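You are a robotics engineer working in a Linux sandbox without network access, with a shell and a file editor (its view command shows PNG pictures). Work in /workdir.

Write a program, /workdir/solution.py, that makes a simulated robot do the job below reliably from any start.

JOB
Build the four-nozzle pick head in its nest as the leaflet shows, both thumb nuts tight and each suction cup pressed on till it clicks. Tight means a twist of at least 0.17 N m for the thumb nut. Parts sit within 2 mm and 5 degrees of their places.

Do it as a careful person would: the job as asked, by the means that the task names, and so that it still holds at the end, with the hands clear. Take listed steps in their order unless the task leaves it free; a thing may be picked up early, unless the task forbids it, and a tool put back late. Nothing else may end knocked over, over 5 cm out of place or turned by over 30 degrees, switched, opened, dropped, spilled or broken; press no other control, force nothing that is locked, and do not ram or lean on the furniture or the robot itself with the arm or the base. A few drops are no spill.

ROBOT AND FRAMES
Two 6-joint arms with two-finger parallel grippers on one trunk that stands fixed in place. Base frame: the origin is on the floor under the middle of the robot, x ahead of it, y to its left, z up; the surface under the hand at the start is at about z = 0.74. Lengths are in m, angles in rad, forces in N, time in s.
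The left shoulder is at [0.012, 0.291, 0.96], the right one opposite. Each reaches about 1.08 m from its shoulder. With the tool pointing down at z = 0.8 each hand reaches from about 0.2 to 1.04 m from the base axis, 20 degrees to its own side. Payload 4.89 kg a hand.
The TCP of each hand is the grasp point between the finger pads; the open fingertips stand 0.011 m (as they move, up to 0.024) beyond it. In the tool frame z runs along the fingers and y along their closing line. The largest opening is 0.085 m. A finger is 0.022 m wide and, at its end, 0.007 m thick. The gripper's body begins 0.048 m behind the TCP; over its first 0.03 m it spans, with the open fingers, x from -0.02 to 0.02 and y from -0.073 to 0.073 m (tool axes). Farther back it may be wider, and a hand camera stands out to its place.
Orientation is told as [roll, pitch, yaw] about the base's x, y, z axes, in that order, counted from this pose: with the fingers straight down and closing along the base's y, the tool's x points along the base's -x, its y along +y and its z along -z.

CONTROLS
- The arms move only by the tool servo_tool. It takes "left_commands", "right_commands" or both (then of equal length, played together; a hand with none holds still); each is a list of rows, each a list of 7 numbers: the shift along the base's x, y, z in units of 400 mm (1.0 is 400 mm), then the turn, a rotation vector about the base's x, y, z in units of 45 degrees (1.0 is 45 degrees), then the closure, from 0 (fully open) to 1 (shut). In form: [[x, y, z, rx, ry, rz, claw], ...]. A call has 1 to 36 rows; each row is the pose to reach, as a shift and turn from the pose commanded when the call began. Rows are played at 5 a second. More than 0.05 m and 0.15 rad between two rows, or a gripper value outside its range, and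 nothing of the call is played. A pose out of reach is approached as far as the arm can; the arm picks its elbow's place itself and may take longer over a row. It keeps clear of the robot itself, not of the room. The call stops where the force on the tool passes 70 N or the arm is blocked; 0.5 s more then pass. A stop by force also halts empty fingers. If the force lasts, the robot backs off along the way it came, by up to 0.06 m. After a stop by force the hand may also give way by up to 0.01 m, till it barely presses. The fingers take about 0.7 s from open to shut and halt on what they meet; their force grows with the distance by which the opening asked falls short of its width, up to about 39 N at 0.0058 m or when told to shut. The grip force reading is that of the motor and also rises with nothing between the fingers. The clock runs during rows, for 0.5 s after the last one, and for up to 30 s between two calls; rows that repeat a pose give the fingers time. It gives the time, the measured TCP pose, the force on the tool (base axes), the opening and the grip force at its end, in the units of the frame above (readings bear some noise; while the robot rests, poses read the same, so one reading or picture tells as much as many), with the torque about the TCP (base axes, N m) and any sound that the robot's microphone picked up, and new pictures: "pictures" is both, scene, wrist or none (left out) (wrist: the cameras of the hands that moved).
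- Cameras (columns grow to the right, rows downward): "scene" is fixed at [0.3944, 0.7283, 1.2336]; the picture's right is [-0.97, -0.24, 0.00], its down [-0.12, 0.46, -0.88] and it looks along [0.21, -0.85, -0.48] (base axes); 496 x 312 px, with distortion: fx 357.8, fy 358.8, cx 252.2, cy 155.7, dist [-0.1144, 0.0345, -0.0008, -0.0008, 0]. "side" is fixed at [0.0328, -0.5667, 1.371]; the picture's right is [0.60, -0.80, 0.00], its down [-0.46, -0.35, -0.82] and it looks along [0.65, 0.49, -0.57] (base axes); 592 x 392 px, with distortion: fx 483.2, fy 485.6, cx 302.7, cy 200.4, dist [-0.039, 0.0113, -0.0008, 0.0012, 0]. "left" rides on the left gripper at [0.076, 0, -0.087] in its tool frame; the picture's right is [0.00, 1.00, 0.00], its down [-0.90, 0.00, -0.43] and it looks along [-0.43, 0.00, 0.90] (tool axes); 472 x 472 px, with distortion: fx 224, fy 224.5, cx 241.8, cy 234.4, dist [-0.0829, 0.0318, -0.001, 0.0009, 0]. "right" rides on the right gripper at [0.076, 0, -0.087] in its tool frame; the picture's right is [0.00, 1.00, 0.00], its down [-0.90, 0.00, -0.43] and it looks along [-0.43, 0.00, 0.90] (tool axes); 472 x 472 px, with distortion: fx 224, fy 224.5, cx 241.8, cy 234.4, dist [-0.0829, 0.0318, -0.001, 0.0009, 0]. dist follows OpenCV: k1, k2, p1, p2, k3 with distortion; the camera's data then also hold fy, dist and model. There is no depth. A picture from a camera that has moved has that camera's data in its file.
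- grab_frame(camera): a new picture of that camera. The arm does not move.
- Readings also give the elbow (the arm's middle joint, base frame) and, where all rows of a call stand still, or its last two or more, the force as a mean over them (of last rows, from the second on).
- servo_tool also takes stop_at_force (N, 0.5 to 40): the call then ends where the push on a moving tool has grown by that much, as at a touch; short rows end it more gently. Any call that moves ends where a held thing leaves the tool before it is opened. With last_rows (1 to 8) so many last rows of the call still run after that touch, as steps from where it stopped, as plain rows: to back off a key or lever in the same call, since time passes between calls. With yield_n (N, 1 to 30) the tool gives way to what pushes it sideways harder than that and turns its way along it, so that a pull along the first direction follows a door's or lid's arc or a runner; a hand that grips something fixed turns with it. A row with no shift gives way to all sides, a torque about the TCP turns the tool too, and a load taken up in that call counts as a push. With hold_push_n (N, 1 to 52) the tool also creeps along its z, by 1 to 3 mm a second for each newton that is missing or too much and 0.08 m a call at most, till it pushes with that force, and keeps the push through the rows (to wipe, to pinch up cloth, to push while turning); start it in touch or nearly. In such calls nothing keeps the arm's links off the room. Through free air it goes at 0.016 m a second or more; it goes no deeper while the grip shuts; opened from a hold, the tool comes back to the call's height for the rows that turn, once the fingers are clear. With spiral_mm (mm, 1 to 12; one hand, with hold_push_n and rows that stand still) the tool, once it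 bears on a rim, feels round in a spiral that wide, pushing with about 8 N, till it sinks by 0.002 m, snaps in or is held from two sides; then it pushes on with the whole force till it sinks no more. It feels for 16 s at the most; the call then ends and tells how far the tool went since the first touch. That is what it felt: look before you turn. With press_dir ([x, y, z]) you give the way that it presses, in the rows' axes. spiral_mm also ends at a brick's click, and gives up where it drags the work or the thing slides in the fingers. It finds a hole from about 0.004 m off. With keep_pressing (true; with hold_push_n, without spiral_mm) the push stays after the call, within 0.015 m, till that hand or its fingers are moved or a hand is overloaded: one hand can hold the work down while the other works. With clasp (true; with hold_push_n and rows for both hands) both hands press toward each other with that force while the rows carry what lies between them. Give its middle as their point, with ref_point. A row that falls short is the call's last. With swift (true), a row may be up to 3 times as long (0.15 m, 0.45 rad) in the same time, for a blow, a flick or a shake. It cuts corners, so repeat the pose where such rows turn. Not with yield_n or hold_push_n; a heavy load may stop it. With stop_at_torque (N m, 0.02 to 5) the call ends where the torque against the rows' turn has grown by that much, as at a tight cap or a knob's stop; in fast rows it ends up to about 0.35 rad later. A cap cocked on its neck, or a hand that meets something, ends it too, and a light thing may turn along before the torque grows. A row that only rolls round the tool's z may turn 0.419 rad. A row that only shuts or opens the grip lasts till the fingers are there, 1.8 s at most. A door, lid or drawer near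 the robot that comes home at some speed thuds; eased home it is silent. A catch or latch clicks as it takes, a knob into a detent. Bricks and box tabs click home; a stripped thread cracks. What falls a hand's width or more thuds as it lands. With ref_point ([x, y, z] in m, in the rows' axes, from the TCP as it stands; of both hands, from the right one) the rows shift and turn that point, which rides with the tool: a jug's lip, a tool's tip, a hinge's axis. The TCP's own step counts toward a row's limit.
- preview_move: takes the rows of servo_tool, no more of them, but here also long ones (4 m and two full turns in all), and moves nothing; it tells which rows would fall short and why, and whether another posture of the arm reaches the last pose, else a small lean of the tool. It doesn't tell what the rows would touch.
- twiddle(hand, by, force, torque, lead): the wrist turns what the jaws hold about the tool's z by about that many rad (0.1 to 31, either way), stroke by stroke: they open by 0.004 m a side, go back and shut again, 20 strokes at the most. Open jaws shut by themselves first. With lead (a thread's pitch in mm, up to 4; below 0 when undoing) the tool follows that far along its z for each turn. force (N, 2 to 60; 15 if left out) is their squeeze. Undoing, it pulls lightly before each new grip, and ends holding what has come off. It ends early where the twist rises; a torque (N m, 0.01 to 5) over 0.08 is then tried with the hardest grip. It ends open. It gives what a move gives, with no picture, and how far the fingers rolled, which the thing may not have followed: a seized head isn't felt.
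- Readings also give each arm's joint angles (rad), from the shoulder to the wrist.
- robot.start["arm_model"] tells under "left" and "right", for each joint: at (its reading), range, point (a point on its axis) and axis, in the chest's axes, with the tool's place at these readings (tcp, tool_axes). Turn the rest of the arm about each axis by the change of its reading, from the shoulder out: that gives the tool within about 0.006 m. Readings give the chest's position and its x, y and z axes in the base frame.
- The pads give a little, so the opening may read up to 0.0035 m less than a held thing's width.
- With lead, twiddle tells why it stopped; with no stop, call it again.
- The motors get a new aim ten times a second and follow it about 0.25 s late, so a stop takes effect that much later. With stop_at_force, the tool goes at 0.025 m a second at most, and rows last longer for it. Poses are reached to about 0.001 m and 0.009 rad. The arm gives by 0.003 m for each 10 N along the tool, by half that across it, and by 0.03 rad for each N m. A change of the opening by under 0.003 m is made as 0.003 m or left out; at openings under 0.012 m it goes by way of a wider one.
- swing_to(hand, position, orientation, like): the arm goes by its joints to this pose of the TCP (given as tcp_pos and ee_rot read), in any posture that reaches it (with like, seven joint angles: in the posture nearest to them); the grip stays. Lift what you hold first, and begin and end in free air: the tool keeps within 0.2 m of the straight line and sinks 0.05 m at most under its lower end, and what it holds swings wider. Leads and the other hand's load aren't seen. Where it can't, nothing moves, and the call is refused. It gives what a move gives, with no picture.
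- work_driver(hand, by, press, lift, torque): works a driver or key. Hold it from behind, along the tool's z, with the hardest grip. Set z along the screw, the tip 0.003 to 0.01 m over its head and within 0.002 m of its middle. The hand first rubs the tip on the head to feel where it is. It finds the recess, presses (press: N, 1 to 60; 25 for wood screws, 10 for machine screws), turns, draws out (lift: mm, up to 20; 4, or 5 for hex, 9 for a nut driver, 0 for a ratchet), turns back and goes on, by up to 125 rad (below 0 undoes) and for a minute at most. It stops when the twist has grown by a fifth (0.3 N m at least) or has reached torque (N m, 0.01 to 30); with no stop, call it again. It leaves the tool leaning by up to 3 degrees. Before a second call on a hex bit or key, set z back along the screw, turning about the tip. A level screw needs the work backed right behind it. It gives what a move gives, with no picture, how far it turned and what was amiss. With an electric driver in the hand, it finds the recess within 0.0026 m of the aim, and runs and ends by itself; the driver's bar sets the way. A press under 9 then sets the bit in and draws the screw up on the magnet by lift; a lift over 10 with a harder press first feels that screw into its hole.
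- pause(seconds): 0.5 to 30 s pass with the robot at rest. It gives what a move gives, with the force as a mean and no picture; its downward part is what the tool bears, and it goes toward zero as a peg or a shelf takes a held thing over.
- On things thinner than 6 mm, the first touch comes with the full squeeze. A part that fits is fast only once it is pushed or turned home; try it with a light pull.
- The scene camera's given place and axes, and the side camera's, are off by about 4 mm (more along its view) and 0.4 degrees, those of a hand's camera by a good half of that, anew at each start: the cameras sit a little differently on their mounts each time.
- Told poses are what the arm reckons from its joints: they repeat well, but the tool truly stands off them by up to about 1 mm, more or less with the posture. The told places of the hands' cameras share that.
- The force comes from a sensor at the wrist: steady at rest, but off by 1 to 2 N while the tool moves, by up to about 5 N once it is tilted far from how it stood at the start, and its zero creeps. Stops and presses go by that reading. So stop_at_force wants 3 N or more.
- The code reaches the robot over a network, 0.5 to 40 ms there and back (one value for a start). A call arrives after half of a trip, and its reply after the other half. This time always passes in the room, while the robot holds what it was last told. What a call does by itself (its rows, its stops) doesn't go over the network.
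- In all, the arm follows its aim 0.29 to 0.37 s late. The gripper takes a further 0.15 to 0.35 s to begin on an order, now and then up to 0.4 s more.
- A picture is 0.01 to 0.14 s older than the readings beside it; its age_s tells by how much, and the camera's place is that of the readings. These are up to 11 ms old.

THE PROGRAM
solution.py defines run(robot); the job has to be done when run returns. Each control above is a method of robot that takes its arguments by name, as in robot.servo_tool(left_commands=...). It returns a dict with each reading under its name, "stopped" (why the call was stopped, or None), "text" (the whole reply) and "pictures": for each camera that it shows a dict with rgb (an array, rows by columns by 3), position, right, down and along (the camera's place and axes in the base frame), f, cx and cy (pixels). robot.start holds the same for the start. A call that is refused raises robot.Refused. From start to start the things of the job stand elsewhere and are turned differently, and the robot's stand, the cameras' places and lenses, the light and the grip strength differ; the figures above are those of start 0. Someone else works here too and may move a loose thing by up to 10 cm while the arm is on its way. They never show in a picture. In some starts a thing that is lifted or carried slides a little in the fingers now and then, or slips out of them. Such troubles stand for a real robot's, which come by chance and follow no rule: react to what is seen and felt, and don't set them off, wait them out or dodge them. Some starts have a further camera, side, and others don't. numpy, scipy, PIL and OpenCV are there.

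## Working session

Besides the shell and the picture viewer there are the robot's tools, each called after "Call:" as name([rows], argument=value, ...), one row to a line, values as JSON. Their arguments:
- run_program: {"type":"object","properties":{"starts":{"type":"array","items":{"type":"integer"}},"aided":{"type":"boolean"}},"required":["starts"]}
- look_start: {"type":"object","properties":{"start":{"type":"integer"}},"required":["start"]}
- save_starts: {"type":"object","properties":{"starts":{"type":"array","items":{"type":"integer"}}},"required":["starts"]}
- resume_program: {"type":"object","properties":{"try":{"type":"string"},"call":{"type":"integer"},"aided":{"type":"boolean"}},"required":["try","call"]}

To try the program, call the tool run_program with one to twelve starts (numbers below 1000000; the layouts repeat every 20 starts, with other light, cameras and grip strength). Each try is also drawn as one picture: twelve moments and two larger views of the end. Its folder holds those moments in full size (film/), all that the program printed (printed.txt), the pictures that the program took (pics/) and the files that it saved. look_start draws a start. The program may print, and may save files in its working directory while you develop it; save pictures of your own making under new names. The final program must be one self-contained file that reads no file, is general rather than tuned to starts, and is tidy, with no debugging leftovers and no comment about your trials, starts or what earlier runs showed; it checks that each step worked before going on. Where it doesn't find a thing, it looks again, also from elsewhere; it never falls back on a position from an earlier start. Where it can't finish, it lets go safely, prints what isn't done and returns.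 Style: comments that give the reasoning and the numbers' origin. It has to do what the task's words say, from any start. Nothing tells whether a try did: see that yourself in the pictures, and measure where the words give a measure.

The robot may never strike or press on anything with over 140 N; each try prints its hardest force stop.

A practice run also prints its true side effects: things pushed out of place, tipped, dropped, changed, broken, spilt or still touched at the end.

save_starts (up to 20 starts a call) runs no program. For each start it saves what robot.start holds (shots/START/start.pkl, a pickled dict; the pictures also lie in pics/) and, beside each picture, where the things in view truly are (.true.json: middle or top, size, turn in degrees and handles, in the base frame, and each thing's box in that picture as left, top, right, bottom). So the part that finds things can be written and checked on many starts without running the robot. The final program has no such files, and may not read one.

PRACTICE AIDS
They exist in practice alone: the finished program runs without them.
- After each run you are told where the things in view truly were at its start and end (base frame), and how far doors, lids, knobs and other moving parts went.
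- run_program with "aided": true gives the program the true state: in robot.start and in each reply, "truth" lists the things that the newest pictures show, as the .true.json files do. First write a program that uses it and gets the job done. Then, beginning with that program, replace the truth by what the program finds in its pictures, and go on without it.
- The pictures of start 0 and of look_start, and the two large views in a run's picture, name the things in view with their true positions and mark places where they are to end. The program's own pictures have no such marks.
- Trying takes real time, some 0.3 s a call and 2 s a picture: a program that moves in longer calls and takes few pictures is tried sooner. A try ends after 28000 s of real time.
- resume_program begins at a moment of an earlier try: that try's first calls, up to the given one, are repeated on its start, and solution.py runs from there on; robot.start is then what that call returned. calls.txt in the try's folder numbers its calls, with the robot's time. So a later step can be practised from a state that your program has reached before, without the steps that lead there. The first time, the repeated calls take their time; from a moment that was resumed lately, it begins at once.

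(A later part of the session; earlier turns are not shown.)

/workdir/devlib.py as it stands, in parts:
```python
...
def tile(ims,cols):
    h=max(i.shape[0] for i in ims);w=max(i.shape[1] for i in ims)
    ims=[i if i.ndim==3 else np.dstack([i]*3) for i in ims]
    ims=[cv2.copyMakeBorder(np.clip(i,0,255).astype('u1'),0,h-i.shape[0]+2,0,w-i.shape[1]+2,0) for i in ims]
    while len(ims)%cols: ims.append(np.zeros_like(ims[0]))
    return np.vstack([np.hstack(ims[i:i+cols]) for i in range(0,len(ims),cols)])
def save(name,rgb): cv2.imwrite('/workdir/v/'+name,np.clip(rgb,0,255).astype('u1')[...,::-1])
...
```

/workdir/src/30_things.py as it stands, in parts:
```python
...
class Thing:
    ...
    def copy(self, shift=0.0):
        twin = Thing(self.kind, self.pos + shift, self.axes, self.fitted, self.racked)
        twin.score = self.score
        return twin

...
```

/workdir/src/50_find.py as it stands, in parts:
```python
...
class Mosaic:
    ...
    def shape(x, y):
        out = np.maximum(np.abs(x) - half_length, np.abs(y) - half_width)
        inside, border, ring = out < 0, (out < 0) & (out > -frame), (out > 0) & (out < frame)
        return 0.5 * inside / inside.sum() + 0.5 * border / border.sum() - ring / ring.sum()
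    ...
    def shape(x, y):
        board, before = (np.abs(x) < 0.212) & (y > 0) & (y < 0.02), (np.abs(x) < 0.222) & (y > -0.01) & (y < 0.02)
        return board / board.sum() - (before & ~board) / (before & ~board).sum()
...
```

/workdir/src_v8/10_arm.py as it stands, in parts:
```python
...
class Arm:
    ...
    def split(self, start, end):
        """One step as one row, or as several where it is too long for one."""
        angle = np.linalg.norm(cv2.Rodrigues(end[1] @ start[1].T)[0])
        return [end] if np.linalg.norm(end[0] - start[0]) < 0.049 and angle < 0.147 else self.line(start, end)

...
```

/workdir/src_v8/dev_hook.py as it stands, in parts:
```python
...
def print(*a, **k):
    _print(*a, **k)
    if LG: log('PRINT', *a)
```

```bash
cd /workdir && wc -c solution.py && wc -l src/*.py && cat src/80_job.py | head -c 29000
```

```text
108220 solution.py
    22 src/00_head.py
   226 src/10_arm.py
   108 src/20_view.py
   222 src/30_things.py
   122 src/40_fit.py
   389 src/50_find.py
   155 src/60_scene.py
   207 src/65_plan.py
   196 src/70_survey.py
   386 src/80_job.py
    42 src/dev_hook.py
  2075 total


# ---------------------------------------------------------------- building the pick head

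# The leaflet's steps in their order: the part, its place along the block and the height of its foot
# above the block's. Place 1 is at the left as seen from the nest's label.
STEPS = ([("block", 0.0, 0.0)] + [("bush", x, 0.010) for x in PITCHES] + [("shaft", x, 0.014) for x in PITCHES]
         + [("sleeve", x, 0.024) for x in STUDS] + [("bar", 0.0, 0.058)] + [("nut", x, 0.066) for x in STUDS]
         + [("black cup", x, 0.0705) for x in PITCHES[::2]] + [("blue cup", x, 0.0705) for x in PITCHES[1::2]])
NEST_FLOOR = 0.010
TOUCH = 5.0                 # N: well above the force sensor's error in motion
SLIP = 0.008                # a part may hang this much lower in the fingers than it was taken
CUP_PUSH = 20.0             # N: a cup snaps on at 10 to 14
NUT_TORQUE = 0.25           # N m: the 0.17 asked for, with a margin
THREAD, CHAMFER = 0.0064, 0.0016    # a nut sinks over its stud's chamfer, then runs down the thread
DOWN = [0.0, 0.0, -1.0]
SNAP = ("snap", "click")
FASTENED = ("nut", "black cup", "blue cup")

# Where to feel for a hole, as shift and twist. The chamfers catch about 1 mm, so the rings overlap.
TAPS = ([(0.0, 0.0)] * 2 + [(0.0012 * heading(a), 0.0) for a in np.radians([0, 180, 60, 240, 120, 300])]
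        + [(0.0, twist) for twist in (0.012, -0.012)]
        + [(0.0022 * heading(a), 0.0) for a in np.radians([30, 90, 150, 210, 270, 330])])


class Builder(Watcher):
    """Fits the parts one by one, and mends what goes wrong on the way."""

    def __init__(self, robot):
        super().__init__(robot)
        self.under_way = None               # the move that is begun and not yet checked
        self.failures = []                  # places where taking a part has failed

    # ---- taking a part

    def pick(self, move):
        arm, thing, (pos, axes) = move.arm, move.thing, move.grip
        self.under_way = move
        arm.set_gap(move.opening)
        out, tips = way_out(axes), pos + axes[:, 2] * tip_reach(move.width)
        body = np.vstack(thing.hulls()[:None if thing.round else 1]) - tips
        depth = np.max(body[np.abs(body @ axes[:, 0]) < 0.04] @ out) + abs(axes[:, 0] @ out) * PAD
        self.go(arm, (pos + out * (depth + 0.012), axes))
        # A last look from just above, as someone may have moved it meanwhile.
        view, planned, seen = look(arm), thing.copy(), 0.0
        if len(visible_outline(thing, view, self.around(thing))[0]) > 20:
            self.confirm(thing, [view] + thing.views)
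            seen = self.confirm(thing.copy(), [view], ())
            log('hover', thing.kind, arm.side, (thing.middle - planned.middle) * 1000, seen)
            if seen < min(0.3, 0.5 * planned.score) or np.linalg.norm(thing.middle - planned.middle) > 0.004:
                if not self.failed_before(planned):
                    raise Setback(f"the {thing.kind} is not where it was")
                # A search has found it here again; steel and black rubber can be hard to see from a slanting hand.
                thing.pos, thing.axes = planned.pos, planned.axes
        if thing.kind == "bush" and not thing.views and not groove_on_top(thing, [view]):
            self.under_way = None
            self.inspect(thing)
            raise Setback("the bush may stand on its head")
        pos, axes = carried((pos, axes), planned, thing)
        arm.move(pos, axes, stop_at_force=TOUCH)
        if arm.pos[2] > pos[2] + 0.002:
            if self.failed_before(planned):
                self.scene.refute(thing)
                self.scene.snags.append((arm, pos, axes))
            raise Setback(f"the fingers did not get down to the {thing.kind}")
        arm.set_gap(0.0)
        log('grip', thing.kind, (arm.pos - pos) * 1000, arm.gap * 1000)
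        # The pads give up to 3.5 mm, and a cup's rubber gives too.
        if not move.width - 0.0055 < arm.gap < move.width + 0.003:
            if arm.gap < 0.002 and (seen < 0.45 or self.failed_before(planned)):
                self.scene.refute(thing)
            self.let_go(move)
            raise Setback(f"the fingers missed the {thing.kind}")
        # The jaws centre the part between them; along the pads it stays where it stood.
        move.load.pos += (pos - arm.pos) @ axes * [1, 0, 1]
        self.scene.things.remove(thing)

    def failed_before(self, thing):
        """Notes a failure at a thing, and tells whether there was one at this very place already."""
        self.failures.append(thing.middle)
        return any(np.linalg.norm(thing.middle - place) < 0.003 for place in self.failures[:-1])

    def holding(self, move):
        return move.arm.closure == 1 and move.arm.gap > 0.55 * move.width

    def check_held(self, move):
        if not self.holding(move):
            raise Setback(f"the {move.load.kind} slipped out of the fingers")

    # ---- leaving it

    def deliver(self, move):
        arm, target = move.arm, move.target
        entry = GRIPS[target.kind][3] * target.fitted
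        self.go(arm, (move.release[0] + UP * (entry + 0.012), move.axes), move.load)
        self.check_held(move)
        if not target.fitted:
            self.stand(move)
        elif target.kind == "nut":
            self.lower(move, TAPS, CHAMFER, THREAD)
            self.screw_on(move)
        elif "cup" in target.kind:
            self.press_on(move)
        elif target.kind == "shaft":
            # Held 53 mm from its foot, a shaft only misses if it has swung between the pads, and feeling
            # round would swing it off the bush. Stood on the bench it rights itself and is taken anew.
            self.lower(move, TAPS[:2 if move.thing.racked else 8], entry)
        else:
            self.lower(move, TAPS, entry)
        self.let_go(move)
        self.check_placed(move)
        self.under_way = None

    def tap(self, move, taps, height=0.0):
        """Lowers the part till it bears, at one place after another round its own. Yields each time
        how far it still is from `height` above its seat."""
        arm, (seat, axes) = move.arm, move.release
        for k, (shift, twist) in enumerate(taps):
            place, turned = seat + shift + UP * (height - 0.005), turn(UP * twist) @ axes
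            lifted = arm.aim[0] + UP * 0.003
            across = [(lifted, arm.aim_axes)] + [(np.append(place[:2], lifted[2]), turned)] * 2
            arm.play(across * (k > 0) + [(place, turned)], free=False, stop_at_force=TOUCH)
            log('tap', (arm.pos - seat) * 1000, arm.force, arm.link.reply['stopped'])
            self.check_held(move)
            yield arm.pos[2] - seat[2] - height

    def lower(self, move, taps, entry, height=0.0):
        """Lets the part sink by `entry` into its hole. As it may have slid in the fingers, it also
        counts as in where it sinks below the rim felt beside that place."""
        rim = entry
        for short in self.tap(move, taps, height):
            if short < min(SLIP, rim - 0.45 * entry):
                return
            rim = max(rim, short)
        raise Setback(f"the {move.load.kind} did not go home")

    def stand(self, move):
        """Stands the part on the bench. Anything that it could meet there is 14 mm high or more."""
        if next(self.tap(move, TAPS[:1])) > 0.012:
            self.scene.avoid(move.target.middle)
            raise Setback(f"the {move.load.kind} met something on the bench")

    def press_on(self, move):
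        """Presses a cup over its shaft's tip till it is heard to snap."""
        arm = move.arm
        for _ in self.tap(move, TAPS[:8]):
            if not self.link.heard(*SNAP):
                arm.stay(8, hold_push_n=CUP_PUSH, press_dir=DOWN)
            log('press', (arm.pos - move.release[0]) * 1000, arm.force, self.link.heard("snap"), self.link.reply['stopped'])
            snapped = self.link.heard(*SNAP)
            arm.shift(UP * (0.001 if snapped else 0.004), free=False)
            if snapped:
                return
        raise Setback(f"the {move.load.kind} did not click")

    def twiddle(self, arm, **options):
        """Returns how far the fingers rolled and what was told."""
        text = self.link.call("twiddle", hand=arm.side, force=15, **options)["text"]
        arm.take_over()
        log('twiddle', arm.pos * 1000, arm.gap, text[text.find('fingers rolled'):])
        return float((re.findall(r"fingers rolled: (-?[\d.]+)", text) or [0])[0]), text

    def screw_on(self, move):
        """Runs the nut down its 1 mm thread, which takes about 38 rad, and tightens it. After the first
        turn, and whenever the fingers slip off, the hand takes it anew at a known height."""
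        arm, seat = move.arm, move.release[0]
        total, tight = 0.0, False
        while total < 90 and not tight:
            if total:
                # 5 mm above the plain grip the pads still cover the knurl and sweep over the next shaft.
                arm.set_gap(move.opening)
                arm.move(seat + UP * 0.005, free=False, stop_at_force=TOUCH)
            rolled, text = self.twiddle(arm, by=20 if total else 7, torque=NUT_TORQUE, lead=1.0)
            if total and not rolled and arm.gap < move.width / 2:
                raise Setback("the nut fell off its stud")
            total, tight = total + max(rolled, 1.0), "rose to the torque" in text
        if tight and total > 28:
            return
        # It bound early or never took the thread: undo it, which ends with the nut in the fingers.
        for _ in range(6):
            self.twiddle(arm, by=-20, torque=2 * NUT_TORQUE, lead=-1.0)
            if arm.gap < move.width + 0.003:
                arm.set_gap(0.0)
                raise Setback("the nut did not run down and come tight")
        # Any pull on it would lift the whole head out of the nest.
        raise Stuck("the nut will neither tighten nor come off")

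    def let_go(self, move):
        if move.arm.closure == 1:
            move.arm.set_gap(max(move.opening, move.arm.gap + 0.005))

    def check_placed(self, move):
        """Lifts the hand off the part and makes sure from a picture that it is where it belongs. Nuts
        and cups have proved that already, by the torque and the snap."""
        arm, target = move.arm, move.target
        lift = max(target.round * (target.solids()[:, 6].max() + 0.03 - arm.aim[0][2]), 0.03)
        arm.shift(way_out(move.axes) * lift, 0.6)
        self.scene.things.append(target)
        if not target.fitted:
            # It stands off its place by as much as it had slid along the pads.
            views = [look(arm)]
            there = self.confirm(scan(target, views, self.around(target), 0.009), views) > 0.4
            log('placed', target.kind, target.pos, target.score)
        elif target.kind in FASTENED:
            there = True
        else:
            view = look(arm)
            if target.kind in ("block", "bush", "shaft"):
                self.follow_block(view, 1.0 if target.kind == "block" else 0.5)
            there = self.rise_of(target, [self.face_head(arm, target.middle) if target.kind == "shaft" else view]) == 0
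        if not there:
            self.scene.things.remove(target)
            raise Setback(f"the {target.kind} is not plain to see in its place")

    def follow_block(self, view, share):
        """The block has some play in the nest, and the arm stands up to 1 mm off its readings, so the
        head's place is kept up to date from the views taken right over it."""
        block, head = self.scene.one("block"), [t for t in self.scene.things if t.fitted]
        shift = np.clip(refine(block.copy(), [view], self.around(block), SLIDE).pos - block.pos, -0.001, 0.001)
        log('follow', shift * 1000)
        for thing in head:
            thing.pos = thing.pos + share * shift

    def rise_of(self, part, views):
        """How far above its seat the views show a part, or None if they don't show it."""
        solids = self.around(part)
        rises = np.arange(0.004 * (part.kind in FASTENED), GRIPS[part.kind][3] + 0.002, 0.002)
        scores = np.array([rate(part.copy(UP * rise), views, solids) for rise in rises])
        log('seated', part.kind, np.round(scores, 2)[:10])
        # A slim part looks much the same a little higher, so the seat has the benefit of the doubt.
        best = np.argmax(scores - 0.15 * (rises > 0))
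        return rises[best] if scores[best] > 0.45 else None

    # ---- getting parts ready

    def plan(self, things, targets, lay=False):
        """A move of any of these things: a roomy one if there is one, else a tight one."""
        for need in (0.004, 0.0012):
            for thing in things:
                arms = self.arms_for((2 * thing.middle + targets[0].pos) / 3)
                move = plan_move(self.scene, arms, thing, targets, lay, need)
                if move:
                    return move
        return None

    def set_aside(self, thing, spared=()):
        """Gets a thing one move nearer to standing free: stands it on a free place, or lays it there,
        or takes away its nearest neighbour, or pushes it clear."""
        if thing.in_doubt:
            return self.inspect(thing)
        places = free_places(self.scene, self.arms, thing)
        for lay in (False, True) if thing.round and not thing.upright else (False,):
            move = places and self.plan([thing], places, lay)
            if move:
                log('ASIDE', thing.kind, thing.pos, thing.axis, '->', move.target.pos, move.target.axis)
                self.pick(move)
                return self.deliver(move)
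        near = self.near(thing, 0.04, spared)
        if near:
            return self.set_aside(near[0], (*spared, thing))
        return self.shove(spared[0] if spared else thing)

    def shove(self, thing):
        plan = plan_shove(self.scene, self.arms_for(thing.middle), thing)
        if plan:
            arm, start, end = plan
            log('SHOVE', thing.kind, thing.middle, start[0], end[0])
            arm.set_gap(0.0)
            self.go(arm, (start[0] + UP * 0.03, start[1]))
            if not arm.move(*start, stop_at_force=TOUCH):
                arm.move(*end, stop_at_force=2 * TOUCH)
            arm.shift(0.003 * unit(start[0] - end[0]))
        self.scene.things.remove(thing)
        self.search(thing.middle, thing.kind)
        raise Setback(f"there was no room to take the {thing.kind}")

    def near(self, thing, margin, spared=()):
        """The loose small parts within a margin of a thing's footprint, nearest first."""
        rows = [(distance_to(thing.solids(), t.corners() * [1, 1, 0]).min(), t) for t in self.scene.loose(*ROUND)
                if t is not thing and t not in spared and not t.racked]
        return [t for distance, t in sorted(rows, key=lambda row: row[0]) if distance < margin]

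    def advance(self, goal):
        """Does the next thing toward having a part fitted at a goal."""
        parts = sorted(self.scene.loose(goal.kind),
                       key=lambda t: (t.in_doubt, not t.upright, np.linalg.norm(t.middle - goal.pos)))
        riders = [t for t in self.near(parts[0], -0.002) if not goal.round and t.foothold()[2] > parts[0].middle[2]]
        in_the_way = self.near(goal, 0.004) + riders
        if in_the_way:
            return self.set_aside(in_the_way[0])
        move = self.plan([t for t in parts if t.standing and not t.in_doubt], [goal])
        if not move:
            return self.set_aside(parts[0])
        self.pick(move)
        return self.deliver(move)

    # ---- mending

    def put_down(self, move):
        """Leaves what the hand still holds on a free place. Returns whether there was one."""
        yaw, places = np.arctan2(*-move.axes[1::-1, 0]), free_places(self.scene, self.arms, move.thing)
        move.put_downs += 1
        if move.put_downs > 3 or not find_release(self.scene, move, yaw, places, 0.002):
            return False
        self.deliver(move)
        return True

    def find_at_seat(self, arm, part):
        """Looks from two sides whether a part is in its place after all, or stands on top of it."""
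        arm.shift(UP * 0.04)
        arm.set_gap(FULL_GAP)
        rise = self.rise_of(part, [self.face_head(arm, part.middle, side) for side in (-0.45, 0.45)])
        if rise is not None:
            part.fitted, part.pos, part.score = rise == 0, part.pos + UP * rise, 1.0
            self.scene.things.append(part)
        return rise is not None

    def recover(self, move, goal):
        """After a setback: frees the hand, then looks where it went wrong, and all over if need be."""
        if self.holding(move) and self.put_down(move):
            return
        self.let_go(move)
        arm, kind, place = move.arm, move.load.kind, move.arm.pos
        near_seat = kind == goal.kind and np.linalg.norm((place - goal.pos)[:2]) < 0.08
        if not (near_seat and self.missing(kind) and self.find_at_seat(arm, goal)):
            # The hand stops some way past where it lost the part.
            back = move.grip[0] - place
            self.search(place + unit(back) * min(0.07, np.linalg.norm(back) / 2), kind)
        self.under_way = None
        if self.missing(kind):
            self.search_all(0, kind)

    def fit(self, kind, x, z):
        """Carries out one step of the leaflet. Returns whether it is done."""
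        nest, setbacks, sweeps, seat_seen = self.scene.one("nest"), 0, 0, False
        for _ in range(50):
            foot = nest.world(UP * NEST_FLOOR) if kind == "block" else self.scene.one("block").pos
            goal = Thing(kind, foot + nest.axes @ [x, 0, z], nest.axes, fitted=True)
            if any(t.fitted and np.linalg.norm(t.pos - goal.pos) < 0.005 for t in self.scene.all(kind)):
                return True
            if setbacks > 8 or (sweeps == 3 and not self.under_way and not self.scene.loose(kind)):
                break
            try:
                if kind == "block" and not self.under_way:
                    self.complete_stock()
                if self.under_way:
                    self.recover(self.under_way, goal)
                elif self.missing(kind) and not seat_seen:
                    # A part that is lost may have dropped into this very place.
                    seat_seen = True
                    self.find_at_seat(self.arms_for(goal.pos)[0], goal)
                elif self.scene.loose(kind):
                    self.advance(goal)
                else:
                    sweeps += 1
                    self.search_all(sweeps, kind)
            except Setback as setback:
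                print(f"{setback}; trying again")
                setbacks += 1
        return False

    def withdraw(self):
        """Takes both hands away. What one still holds is first put down, if need be where it came from."""
        move = self.under_way
        if move and self.holding(move):
            with contextlib.suppress(Setback):
                self.put_down(move)
        if move and self.holding(move):
            move.arm.play(self.scene.route(move.arm, (move.grip[0] + UP * 0.03, move.grip[1]), move.load))
            move.arm.move(*move.grip, stop_at_force=TOUCH)
        if move:
            self.let_go(move)
        for arm in self.arms:
            self.park(arm)


def run(robot):
    job, steps = Builder(robot), list(STEPS)
    try:
        job.survey()
        while steps and job.fit(*steps[0]):
            steps.pop(0)
    except (Setback, Stuck, robot.Refused) as trouble:
        print(f"Giving up: {trouble}")
    job.withdraw()
    print("Not fitted: " + ", ".join(kind for kind, _, _ in steps) if steps else "The pick head is built.")
```

```bash
cd /workdir && cat > endv.py <<'E'
# crops of the head from each run's last own pictures that see it
import sys,glob,json,re,numpy as np,cv2
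from devlib import tile,save
ims=[]
for d in sorted(glob.glob(f'/workdir/runs/{sys.argv[1]}_*')):
    lay=int(d.split('start')[1])%20
    js=sorted(glob.glob(d+'/pics/*.json')); js=[j for j in js if 'true' not in j]
    f=sorted(glob.glob(d+'/film/*.png'))
    for p in f[-1:]:
        im=cv2.imread(p)[...,::-1].copy(); cv2.putText(im,d[-4:],(5,20),0,.7,(255,255,0),2); ims.append(cv2.resize(im,(480,int(480*im.shape[0]/im.shape[1]))))
save('a.png',tile(ims,3))
E
python3 endv.py 030; python3 -c "
from PIL import Image; import glob
print([Image.open(p).size for p in glob.glob('/workdir/runs/030*/film/11*')])"; grep -n "def park" -A14 src/70_survey.py
```

```text
[(640, 400), (640, 400), (640, 400), (640, 400), (640, 400), (640, 400), (640, 400), (640, 400)]
22:    def parked(self, arm):
23-        return arm.aim[0][1] * arm.sign > 0.54 and arm.aim[0][0] < 0.4
24-
25:    def park(self, arm):
26-        if not self.parked(arm):
27-            arm.play(self.scene.route(arm, (np.array([0.36, 0.56 * arm.sign, 0.98]), tool_axes(0.0))))
28-
29-    def go(self, arm, pose, load=None):
30-        """Takes a hand to a pose, with the other one out of its way."""
31-        self.park(self.arms[arm is self.arms[0]])
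32-        stopped = arm.play(self.scene.route(arm, pose, load))
33-        if stopped:
34-            raise Setback(f"the {arm.side} hand was stopped: {stopped}")
35-
36-    def within_reach(self, arm, pose):
37-        """A pose for a picture, raised over what stands there and drawn toward the shoulder as needed."""
38-        pos, axes = pose
39-        while arm.posture(pos, axes)[0] < 0.02 and np.linalg.norm((pos - arm.base)[:2]) > 0.5:
```

View /workdir/v/a.png

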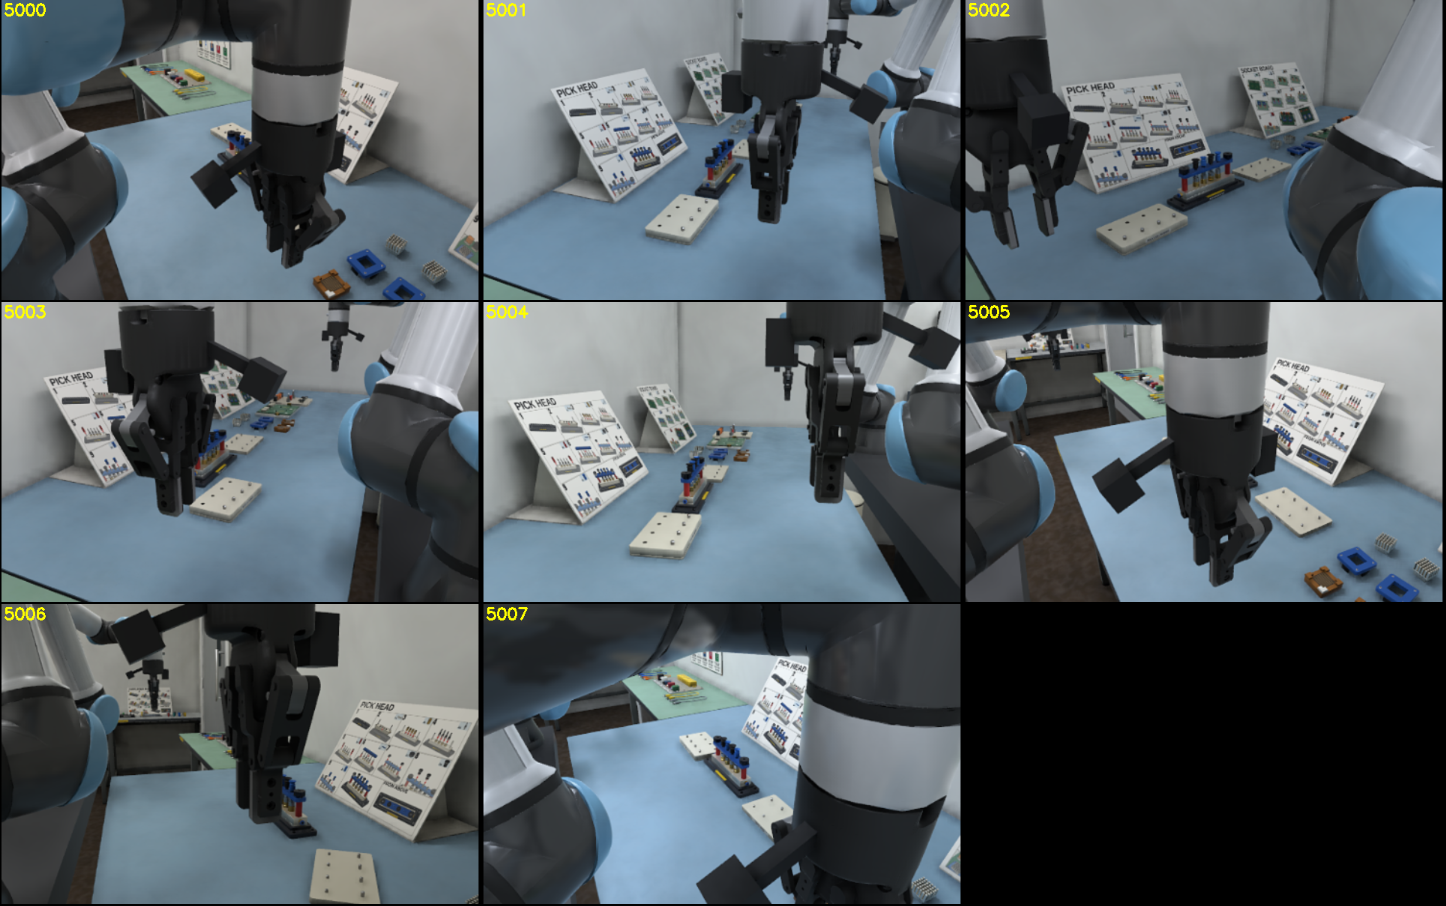

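```bash
cd /workdir && cat src/00_head.py src/70_survey.py src/60_scene.py
```

```text
"""Builds the four-nozzle pick head in its nest.

The hand cameras survey the bench. Colour gives candidates for the parts, and fitting their outlines
to the pictures gives their places; the same fit on the flat things calibrates cameras and arms.

The parts then go in as the leaflet orders them: block, bushes, shafts, sleeves, bar, thumb nuts, cups.
Each is seen again just before it is taken, lowered by touch, and checked: by a picture, by the nut's
torque or by the cup's snap. A part that lies, has slipped or has been moved is searched for, stood up
on a free place if need be, and fitted from there.
"""

import contextlib
import functools
import itertools
import re

import cv2
import numpy as np
from scipy import ndimage
from scipy.optimize import least_squares
from scipy.spatial.transform import Rotation



# ---------------------------------------------------------------- looking round

PARTS = {"bush": 4, "shaft": 4, "sleeve": 2, "nut": 2, "black cup": 2, "blue cup": 2}
FLAT_PARTS = ("shaft rack", "rack", "block", "bar")


class Watcher:
    """Moves the hands about and keeps the scene up to date from their cameras."""

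    def __init__(self, robot):
        self.link = Link(robot)
        self.arms = [Arm(self.link, "left"), Arm(self.link, "right")]
        self.scene = Scene()
        self.area = None                    # the low and high corners of where the parts can be

    def arms_for(self, point):
        """Both arms, the nearer first; one that is out already saves parking it."""
        return sorted(self.arms, key=lambda arm: np.linalg.norm(point - arm.base) + 0.1 * self.parked(arm))

    def parked(self, arm):
        return arm.aim[0][1] * arm.sign > 0.54 and arm.aim[0][0] < 0.4

    def park(self, arm):
        if not self.parked(arm):
            arm.play(self.scene.route(arm, (np.array([0.36, 0.56 * arm.sign, 0.98]), tool_axes(0.0))))

    def go(self, arm, pose, load=None):
        """Takes a hand to a pose, with the other one out of its way."""
        self.park(self.arms[arm is self.arms[0]])
        stopped = arm.play(self.scene.route(arm, pose, load))
        if stopped:
            raise Setback(f"the {arm.side} hand was stopped: {stopped}")

    def within_reach(self, arm, pose):
        """A pose for a picture, raised over what stands there and drawn toward the shoulder as needed."""
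        pos, axes = pose
        while arm.posture(pos, axes)[0] < 0.02 and np.linalg.norm((pos - arm.base)[:2]) > 0.5:
            pos = pos + 0.01 * unit((arm.base - pos) * [1, 1, 0])
        if self.scene.leaflets:
            points = pos + hand_points(round(arm.gap * 1000), False)[0] @ axes.T
            pos = pos + UP * self.scene.lift_needed(points, self.scene.solids(pos, 0.13), 0.02)
        return pos, axes

    def peer(self, arm, point, height, back, side=0.0, tilt=0.0):
        """A view of a point from `back` before it; `side` swings the camera round it from the shoulder's side."""
        yaw = np.arctan2(*(point - arm.base)[1::-1]) + side
        self.go(arm, self.within_reach(arm, camera_at(point + UP * height - back * heading(yaw), yaw, tilt)))
        return look(arm)

    def face_head(self, arm, point, side=0.0):
        """A slanting view across the pick head, from where its parts don't hide each other."""
        across = self.scene.one("nest").yaw + np.pi / 2 - np.arctan2(*(point - arm.base)[1::-1])
        return self.peer(arm, point, 0.12, 0.115, across + side, -0.25)

    def look_down(self, places):
        """A view from each hand, with its camera at these places."""
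        move_both(self.arms, [self.within_reach(arm, camera_at(place, 0.0)) for arm, place in zip(self.arms, places)])
        return [look(arm) for arm in self.arms]

    def sweep(self, middle, height=1.02):
        """Sixteen views, two at a time, of the bench round the nest."""
        views, pairs = [], [(0.33, -0.11), (0.11, -0.33)]       # 0.44 m keeps the arms well apart
        x, y = middle[0], np.clip(middle[1], -0.08, 0.08)
        for ahead in (0.10, -0.03, -0.16, -0.27):
            for pair in pairs:
                views += self.look_down([[x + ahead, y + aside, height] for aside in pair])
            pairs.reverse()
        return views

    def survey(self):
        """Finds the nest from high up and the rest from 0.28 m over the bench, and calibrates the
        cameras on the flat things."""
        scene = self.scene
        views = self.look_down([[0.60, 0.16, 1.12], [0.60, -0.16, 1.12]])
        x, y, _ = find_flat("nest", views, (0.4, -0.4), (0.9, 0.4), []).pos
        views += self.sweep((x, y))
        self.area = np.array([x - 0.38, -0.56]), np.array([x + 0.24, 0.52])
        nest = find_flat("nest", views, (x - 0.1, y - 0.25), (x + 0.1, y + 0.25), [])
        # The job's own leaflet stands behind the nest, and that of another kit farther to the right.
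        scene.leaflets = [find_leaflet(views, nest, *limits) for limits in ((-0.4, 0.4), (-1.0, -0.42))]
        scene.things = [nest]
        for kind in ("rack", "rack", "block", "bar"):
            scene.things.append(find_flat(kind, views, *self.area, scene.things, scene.open_bench))
        max(scene.all("rack"), key=lambda t: t.pos[1]).kind = "shaft rack"
        nest.pos = nest.world([0, 0.002, 0])
        # Till the stock is taken, the hands keep clear of where the shafts may stand.
        scene.things += self.empty_holes()
        for arm in self.arms[::-1]:
            # Turning the hand about the nest tells a shift of the camera from one of the arm.
            outward = np.arctan2(*(nest.pos - arm.base)[1::-1])
            views += [self.peer(arm, nest.pos, 0.22, back, side, tilt) for back, side, tilt in
                      ((0.05, -1.7, 0.0), (0.12, -outward, -0.35), (0.0, -outward, 0.2), (0.05, 1.7, 0.0))]
        scene.things = scene.fixtures()
        calibrate(self.arms, scene.things, views, (6, 4, 3, 2))
        for thing in scene.things:
            slide_along(thing, best_views(views, thing.middle, 8), self.around(thing))
        calibrate(self.arms, scene.things, views, (3, 2, 1.5, 1.5))
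        self.take_stock(views, *self.area)
        scene.note_strangers(Mosaic(views, 0.01, (x - 0.38, -0.7), (x + 0.3, 0.6)))

    def complete_stock(self):
        """Makes sure of every part before the block covers the nest, where a dark one may hide."""
        for attempt in (1, 2, 3):
            while doubtful := [t for t in self.scene.loose(*PARTS) if t.in_doubt and t.score < SURE]:
                self.inspect(doubtful[0])
            lacking = [kind for kind in (*PARTS, *FLAT_PARTS) if self.missing(kind)]
            if not lacking or attempt == 3:
                return
            self.search_all(attempt, lacking[0])

    def missing(self, kind):
        return PARTS.get(kind, 1) - len(self.scene.all(kind))

    def take_stock(self, views, low, high, sought=None):
        """Brings the loose things of an area up to date: drops what the views don't bear out, and
        looks there for all that is missing, with more pains for the kind that is sought."""
        scene = self.scene
        for thing in scene.loose(*PARTS, *FLAT_PARTS):
            inside = np.all((low < thing.middle[:2]) & (thing.middle[:2] < high))
            if inside and self.confirm(thing, best_views(views, thing.middle)) < 0.45:
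                scene.things.remove(thing)
        for kind in FLAT_PARTS:
            if self.missing(kind):
                thing = settle(kind, views, low - 0.06, high + 0.06, scene)
                if thing.score > 0.45:
                    scene.things.append(thing)
        for shaft in self.empty_holes():
            if self.missing("shaft") and self.confirm(shaft, best_views(views, shaft.middle)) > 0.45:
                scene.things.append(shaft)
        wanted = {kind: self.missing(kind) for kind in PARTS}
        if any(wanted.values()):
            parts, scene.hunches = find_parts(wanted, views, low, high, scene, sought)
            scene.things += parts

    def empty_holes(self):
        """A shaft for each hole of the rack that none is known to stand in."""
        holes = [rack.world(hole) for rack in self.scene.all("shaft rack") for hole in RACK_HOLES]
        return [Thing("shaft", hole, racked=True) for hole in holes
                if all(np.linalg.norm(hole - t.pos) > 0.01 for t in self.scene.all("shaft"))]

    def around(self, thing):
        """The solids that may hide a thing."""
        others = [t for t in self.scene.things
                  if t.kind != thing.kind or np.linalg.norm(t.middle - thing.middle) > 0.006]
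        return solids_near(others, thing.middle, 0.08 if thing.round else 0.15)

    def confirm(self, thing, views, reaches=(4, 3, 2, 1.5)):
        """Mends a thing's place from fresh views and rates it there."""
        solids = self.around(thing)
        # A shaft's place follows better from its rack than from its own glinting outline.
        if not thing.racked:
            refine(thing, views, solids, FLAT if thing.lying or not thing.round else SLIDE, reaches)
        thing.score = rate(thing, views, solids)
        return thing.score

    def inspect(self, thing):
        """Takes a close look from two sides at a part that has fallen or is in doubt, and puts what
        it shows in the part's stead. One that stands only shows its shape in a slanting view."""
        scene, arm = self.scene, self.arms_for(thing.middle)[0]
        back, tilt = (0.035, 0.0) if thing.lying else (0.115, -0.25)
        views = [self.peer(arm, thing.middle, 0.15, back, side, tilt) for side in (-0.9, 0.9)]
        if thing.kind == "shaft" and thing.lying:
            found = identify_shaft(thing.middle, thing.course, views, scene.fixtures())
            found.score += 0.15 * spring_shows(found, views)
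        else:
            found = identify([thing.kind], thing.middle, views, scene.fixtures(), first=thing)
        log('inspect', thing.kind, found.pos, found.axis, found.score)
        # Only the job's own parts are to be expected on its fixtures, where they also stand out less.
        enough = 0.5 if found.kind == "shaft" else 0.33 if on_fixture(found, scene.fixtures()) else 0.55
        known = any(t is not thing and np.linalg.norm(t.middle - found.middle) < 0.012 for t in scene.all(thing.kind))
        if known or found.score < enough:
            scene.refute(thing)
            return scene.follow_hunch(thing.kind)
        if found.kind == "bush" and not groove_on_top(found, views):
            found = found.flipped()
        found.views = views
        scene.things[scene.things.index(thing)] = found

    def search(self, place, sought):
        """Looks again round a place; what is moved or falls stays within about 0.1 m."""
        arm = self.arms_for(place)[0]
        place = np.append(place[:2], BENCH)
        views = [self.peer(arm, place + 0.07 * heading(angle), 0.25, 0.03) for angle in np.radians([45, 135, 225, 315])]
        self.take_stock(views, place[:2] - 0.15, place[:2] + 0.15, sought)

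    def search_all(self, attempt, sought):
        """Looks over the whole bench, from other places at each attempt and farther afield. The second
        attempt also allows that something was ruled out wrongly."""
        if attempt == 2:
            self.scene.refuted.clear()
        for arm in self.arms:
            self.park(arm)
        views = self.sweep(self.scene.one("nest").pos[:2] + 0.04 * heading(2.1 * attempt)[:2], 1.02 + 0.02 * attempt)
        self.take_stock(views, self.area[0] - 0.03 * attempt, self.area[1] + 0.03 * attempt, sought)


# ---------------------------------------------------------------- room for the hand

LEAFLET_LEAN = 0.57         # a leaflet leans back by this much for each metre of height
LEAFLET_HEIGHT = 0.29
WALL = 0.19                 # behind a leaflet's lower edge
FRONT, LEFT = 0.385, 0.515  # the bench ends just beyond these distances from the nest


@functools.lru_cache(None)
def hand_points(gap_mm, fine):
    """Points on the hand's surface in the tool frame, and how uncertain the outline is at each."""
    points, doubt = [], []
    for box in hand_boxes(gap_mm / 1000):
        fingertip = box[5] > 0
        spacing = (0.004 if fingertip else 0.009) * (1 if fine else 2)
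        ticks = [np.linspace(a, b, int(np.ceil((b - a) / spacing)) + 1) for a, b in box.reshape(3, 2)]
        grid = np.stack(np.meshgrid(*ticks), -1).reshape(-1, 3)
        points.append(grid[((grid == box[::2]) | (grid == box[1::2])).any(1)])
        doubt.append(np.full(len(points[-1]), 0.0 if fingertip else 0.003))
    return np.vstack(points), np.concatenate(doubt)


class Scene:
    """What is known to be on the bench."""

    def __init__(self):
        self.things, self.leaflets = [], []
        self.strange = np.zeros((0, 7))     # solids over whatever else the survey showed
        self.hunches = []                   # the next best guesses of the last search
        self.refuted = []                   # guesses that a close look or the fingers have disproved
        self.snags = []                     # arm and pose of the grips that the hand could not get to

    def all(self, *kinds):
        return [thing for thing in self.things if thing.kind in kinds]

    def loose(self, *kinds):
        return [thing for thing in self.all(*kinds) if not thing.fitted]

    def fixtures(self):
        """The things that a small part can rest on."""
        return [thing for thing in self.things if not thing.round or (thing.fitted and thing.kind == "bush")]

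    def one(self, kind):
        return self.all(kind)[0]

    def refute(self, thing):
        self.things.remove(thing)
        self.refuted.append(thing)
        self.hunches = [t for t in self.hunches if not self.is_refuted(t)]

    def is_refuted(self, thing):
        return any(t.lying == thing.lying and np.linalg.norm(t.middle - thing.middle) < 0.012 for t in self.refuted)

    def follow_hunch(self, kind):
        for hunch in [t for t in self.hunches if t.kind == kind][:1]:
            self.hunches.remove(hunch)
            self.things.append(hunch)

    def solids(self, point, radius, without=()):
        near = np.hypot(*(self.strange[:, :2] - point[:2]).T) < radius
        return np.vstack([solids_near([t for t in self.things if t not in without], point, radius), self.strange[near]])

    def from_leaflets(self, points):
        """How far points are beside, behind and above each leaflet's lower edge."""
        x, y, z = np.moveaxis([leaflet.local(points) for leaflet in self.leaflets], -1, 0)
        return np.abs(x) - 0.214, y, z

    def before_leaflets(self, points):
        """Distance from the leaflets and from the wall behind them."""
        side, y, z = self.from_leaflets(points)
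        face = (LEAFLET_LEAN * z - y) / np.hypot(1, LEAFLET_LEAN)
        distance = np.where(np.minimum(face, side) > 0, np.hypot(face, side), np.maximum(face, side))
        return np.minimum(distance, WALL - y).min(0)

    def open_bench(self, points):
        """Where a part can be: on the bench, less the leaflets and what they cover in a view, as their
        drawings have the parts' colours."""
        (side, y, _), way = self.from_leaflets(points), points - self.one("nest").pos
        return ((y < -0.004) | (side > 0.011 + 0.6 * y)).all(0) & (way[..., 0] > -FRONT) & (way[..., 1] < LEFT)

    def note_strangers(self, mosaic):
        """Covers what is neither bench nor a known thing with posts. Their height isn't seen, so it is
        taken as 30 mm and rises toward the middle of a large patch, up to 0.15 m."""
        known = distance_to(solids_near(self.things, mosaic.points[0, 0], 2.0), mosaic.points * [1, 1, 0]) < 0.016
        coloured = np.hypot(mosaic.logs[..., 1], mosaic.logs[..., 2]) > 0.15
        odd = coloured & ~known & (self.before_leaflets(mosaic.points) > 0.012)
        depth = ndimage.distance_transform_edt(ndimage.binary_opening(odd, iterations=2)) * CELL
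        depth = ndimage.maximum_filter(depth, 7)[3::7, 3::7]
        places, tops = mosaic.points[3::7, 3::7][depth > 0], np.clip(depth[depth > 0], 0.03, 0.15)
        self.strange = np.column_stack([places[:, :2], np.tile([0, 0, 0, 0.009], (len(tops), 1)), BENCH + tops])

    def avoid(self, place):
        """Marks a place where something unseen was felt."""
        self.strange = np.vstack([self.strange, [place[0], place[1], 0, 0, 0, 0.015, BENCH + 0.03]])

    def room(self, arm, pose, gap, solids):
        """The hand's clearance at a pose from what stands up beside it; below zero if it is out of
        reach, or within 1 mm of what lies under the fingertips."""
        if not (arm.reaches(*pose) and arm.reaches(pose[0] + UP * 0.05, pose[1])):
            return -1.0
        for snagged, pos, axes in self.snags:       # within 10 mm and 22 degrees it would fail again
            if snagged is arm and np.linalg.norm(pose[0] - pos) < 0.01 and np.sum(pose[1] * axes) > 2.85:
                return -1.0
        local, doubt = hand_points(round(gap * 1000), True)
        points = pose[0] + local @ pose[1].T
        _, _, elbow, first_joint, wrist, _ = arm.posture(*pose)
        joints = np.array([first_joint, wrist, (first_joint + wrist) / 2, 0.75 * first_joint + 0.25 * elbow])
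        # The wrist's housings reach 60 mm from their axes.
        points, doubt = np.vstack([points, joints]), np.append(doubt, [0.075] * len(joints))
        lows = points[:, 2] - doubt
        near = lows < solids[:, 6].max(initial=0) + 0.012
        under = solids[:, 6] < lows.min() + 0.001
        below, beside = (np.min(distance_to(solids[which], points[near]) - doubt[near], initial=1)
                         for which in (under, ~under))
        if min(below, lows.min() - BENCH) < 0.001:
            return -0.001
        return min(beside, np.min(self.before_leaflets(points) - doubt) - 0.003, 0.012)

    def lift_needed(self, points, solids, margin):
        """How far points have to rise to pass over everything by a margin."""
        side, y, z = self.from_leaflets(points)
        leaflet = np.minimum((y + margin) / LEAFLET_LEAN, LEAFLET_HEIGHT)
        lift = np.max(leaflet - z, where=side < margin, initial=max(margin - z.min(), 0))
        points = points[points[:, 2] < solids[:, 6].max(initial=0) + margin]
        for top in np.unique(solids[:, 6]):
            over = distance_to(solids[solids[:, 6] == top], points * [1, 1, 0]) < margin
            lift = np.max(top + margin - points[:, 2], where=over, initial=lift)
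        return lift

    def route(self, arm, end, load=None):
        """Poses from the hand's aim to `end`: straight up, across as low as what stands between allows,
        so that a part which slips doesn't fall far, and straight down. `load` is the held thing with
        its pose in the tool frame."""
        local = hand_points(round(arm.gap * 1000), False)[0]
        if load:
            local = np.vstack([local, load.corners()])
        line = [arm.aim] + arm.line(arm.aim, end, speed=0.3)
        heights = []
        for pos, axes in line:
            solids = self.solids(pos, 0.13)
            heights.append(pos[2] + self.lift_needed(pos + local @ axes.T, solids, 0.012))
        # Neighbouring poses share their need, as the arm lags and rounds its corners.
        heights = ndimage.maximum_filter1d(heights, 5, mode="nearest")
        for _ in range(12):
            heights = np.maximum(heights, ndimage.maximum_filter1d(heights, 3, mode="nearest") - 0.012)
        across = [(np.append(pos[:2], z), axes) for (pos, axes), z in zip(line, heights)]
        poses = []
        if across[0][0][2] > arm.aim[0][2] + 0.002:
            poses += arm.line(arm.aim, across[0], speed=0.6) + across[:1]
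        poses += across[3:-1:3] + across[-1:]
        if across[-1][0][2] > end[0][2] + 0.0002:
            poses += across[-1:] * 2 + arm.line(across[-1], end, speed=0.5)
        return poses
```

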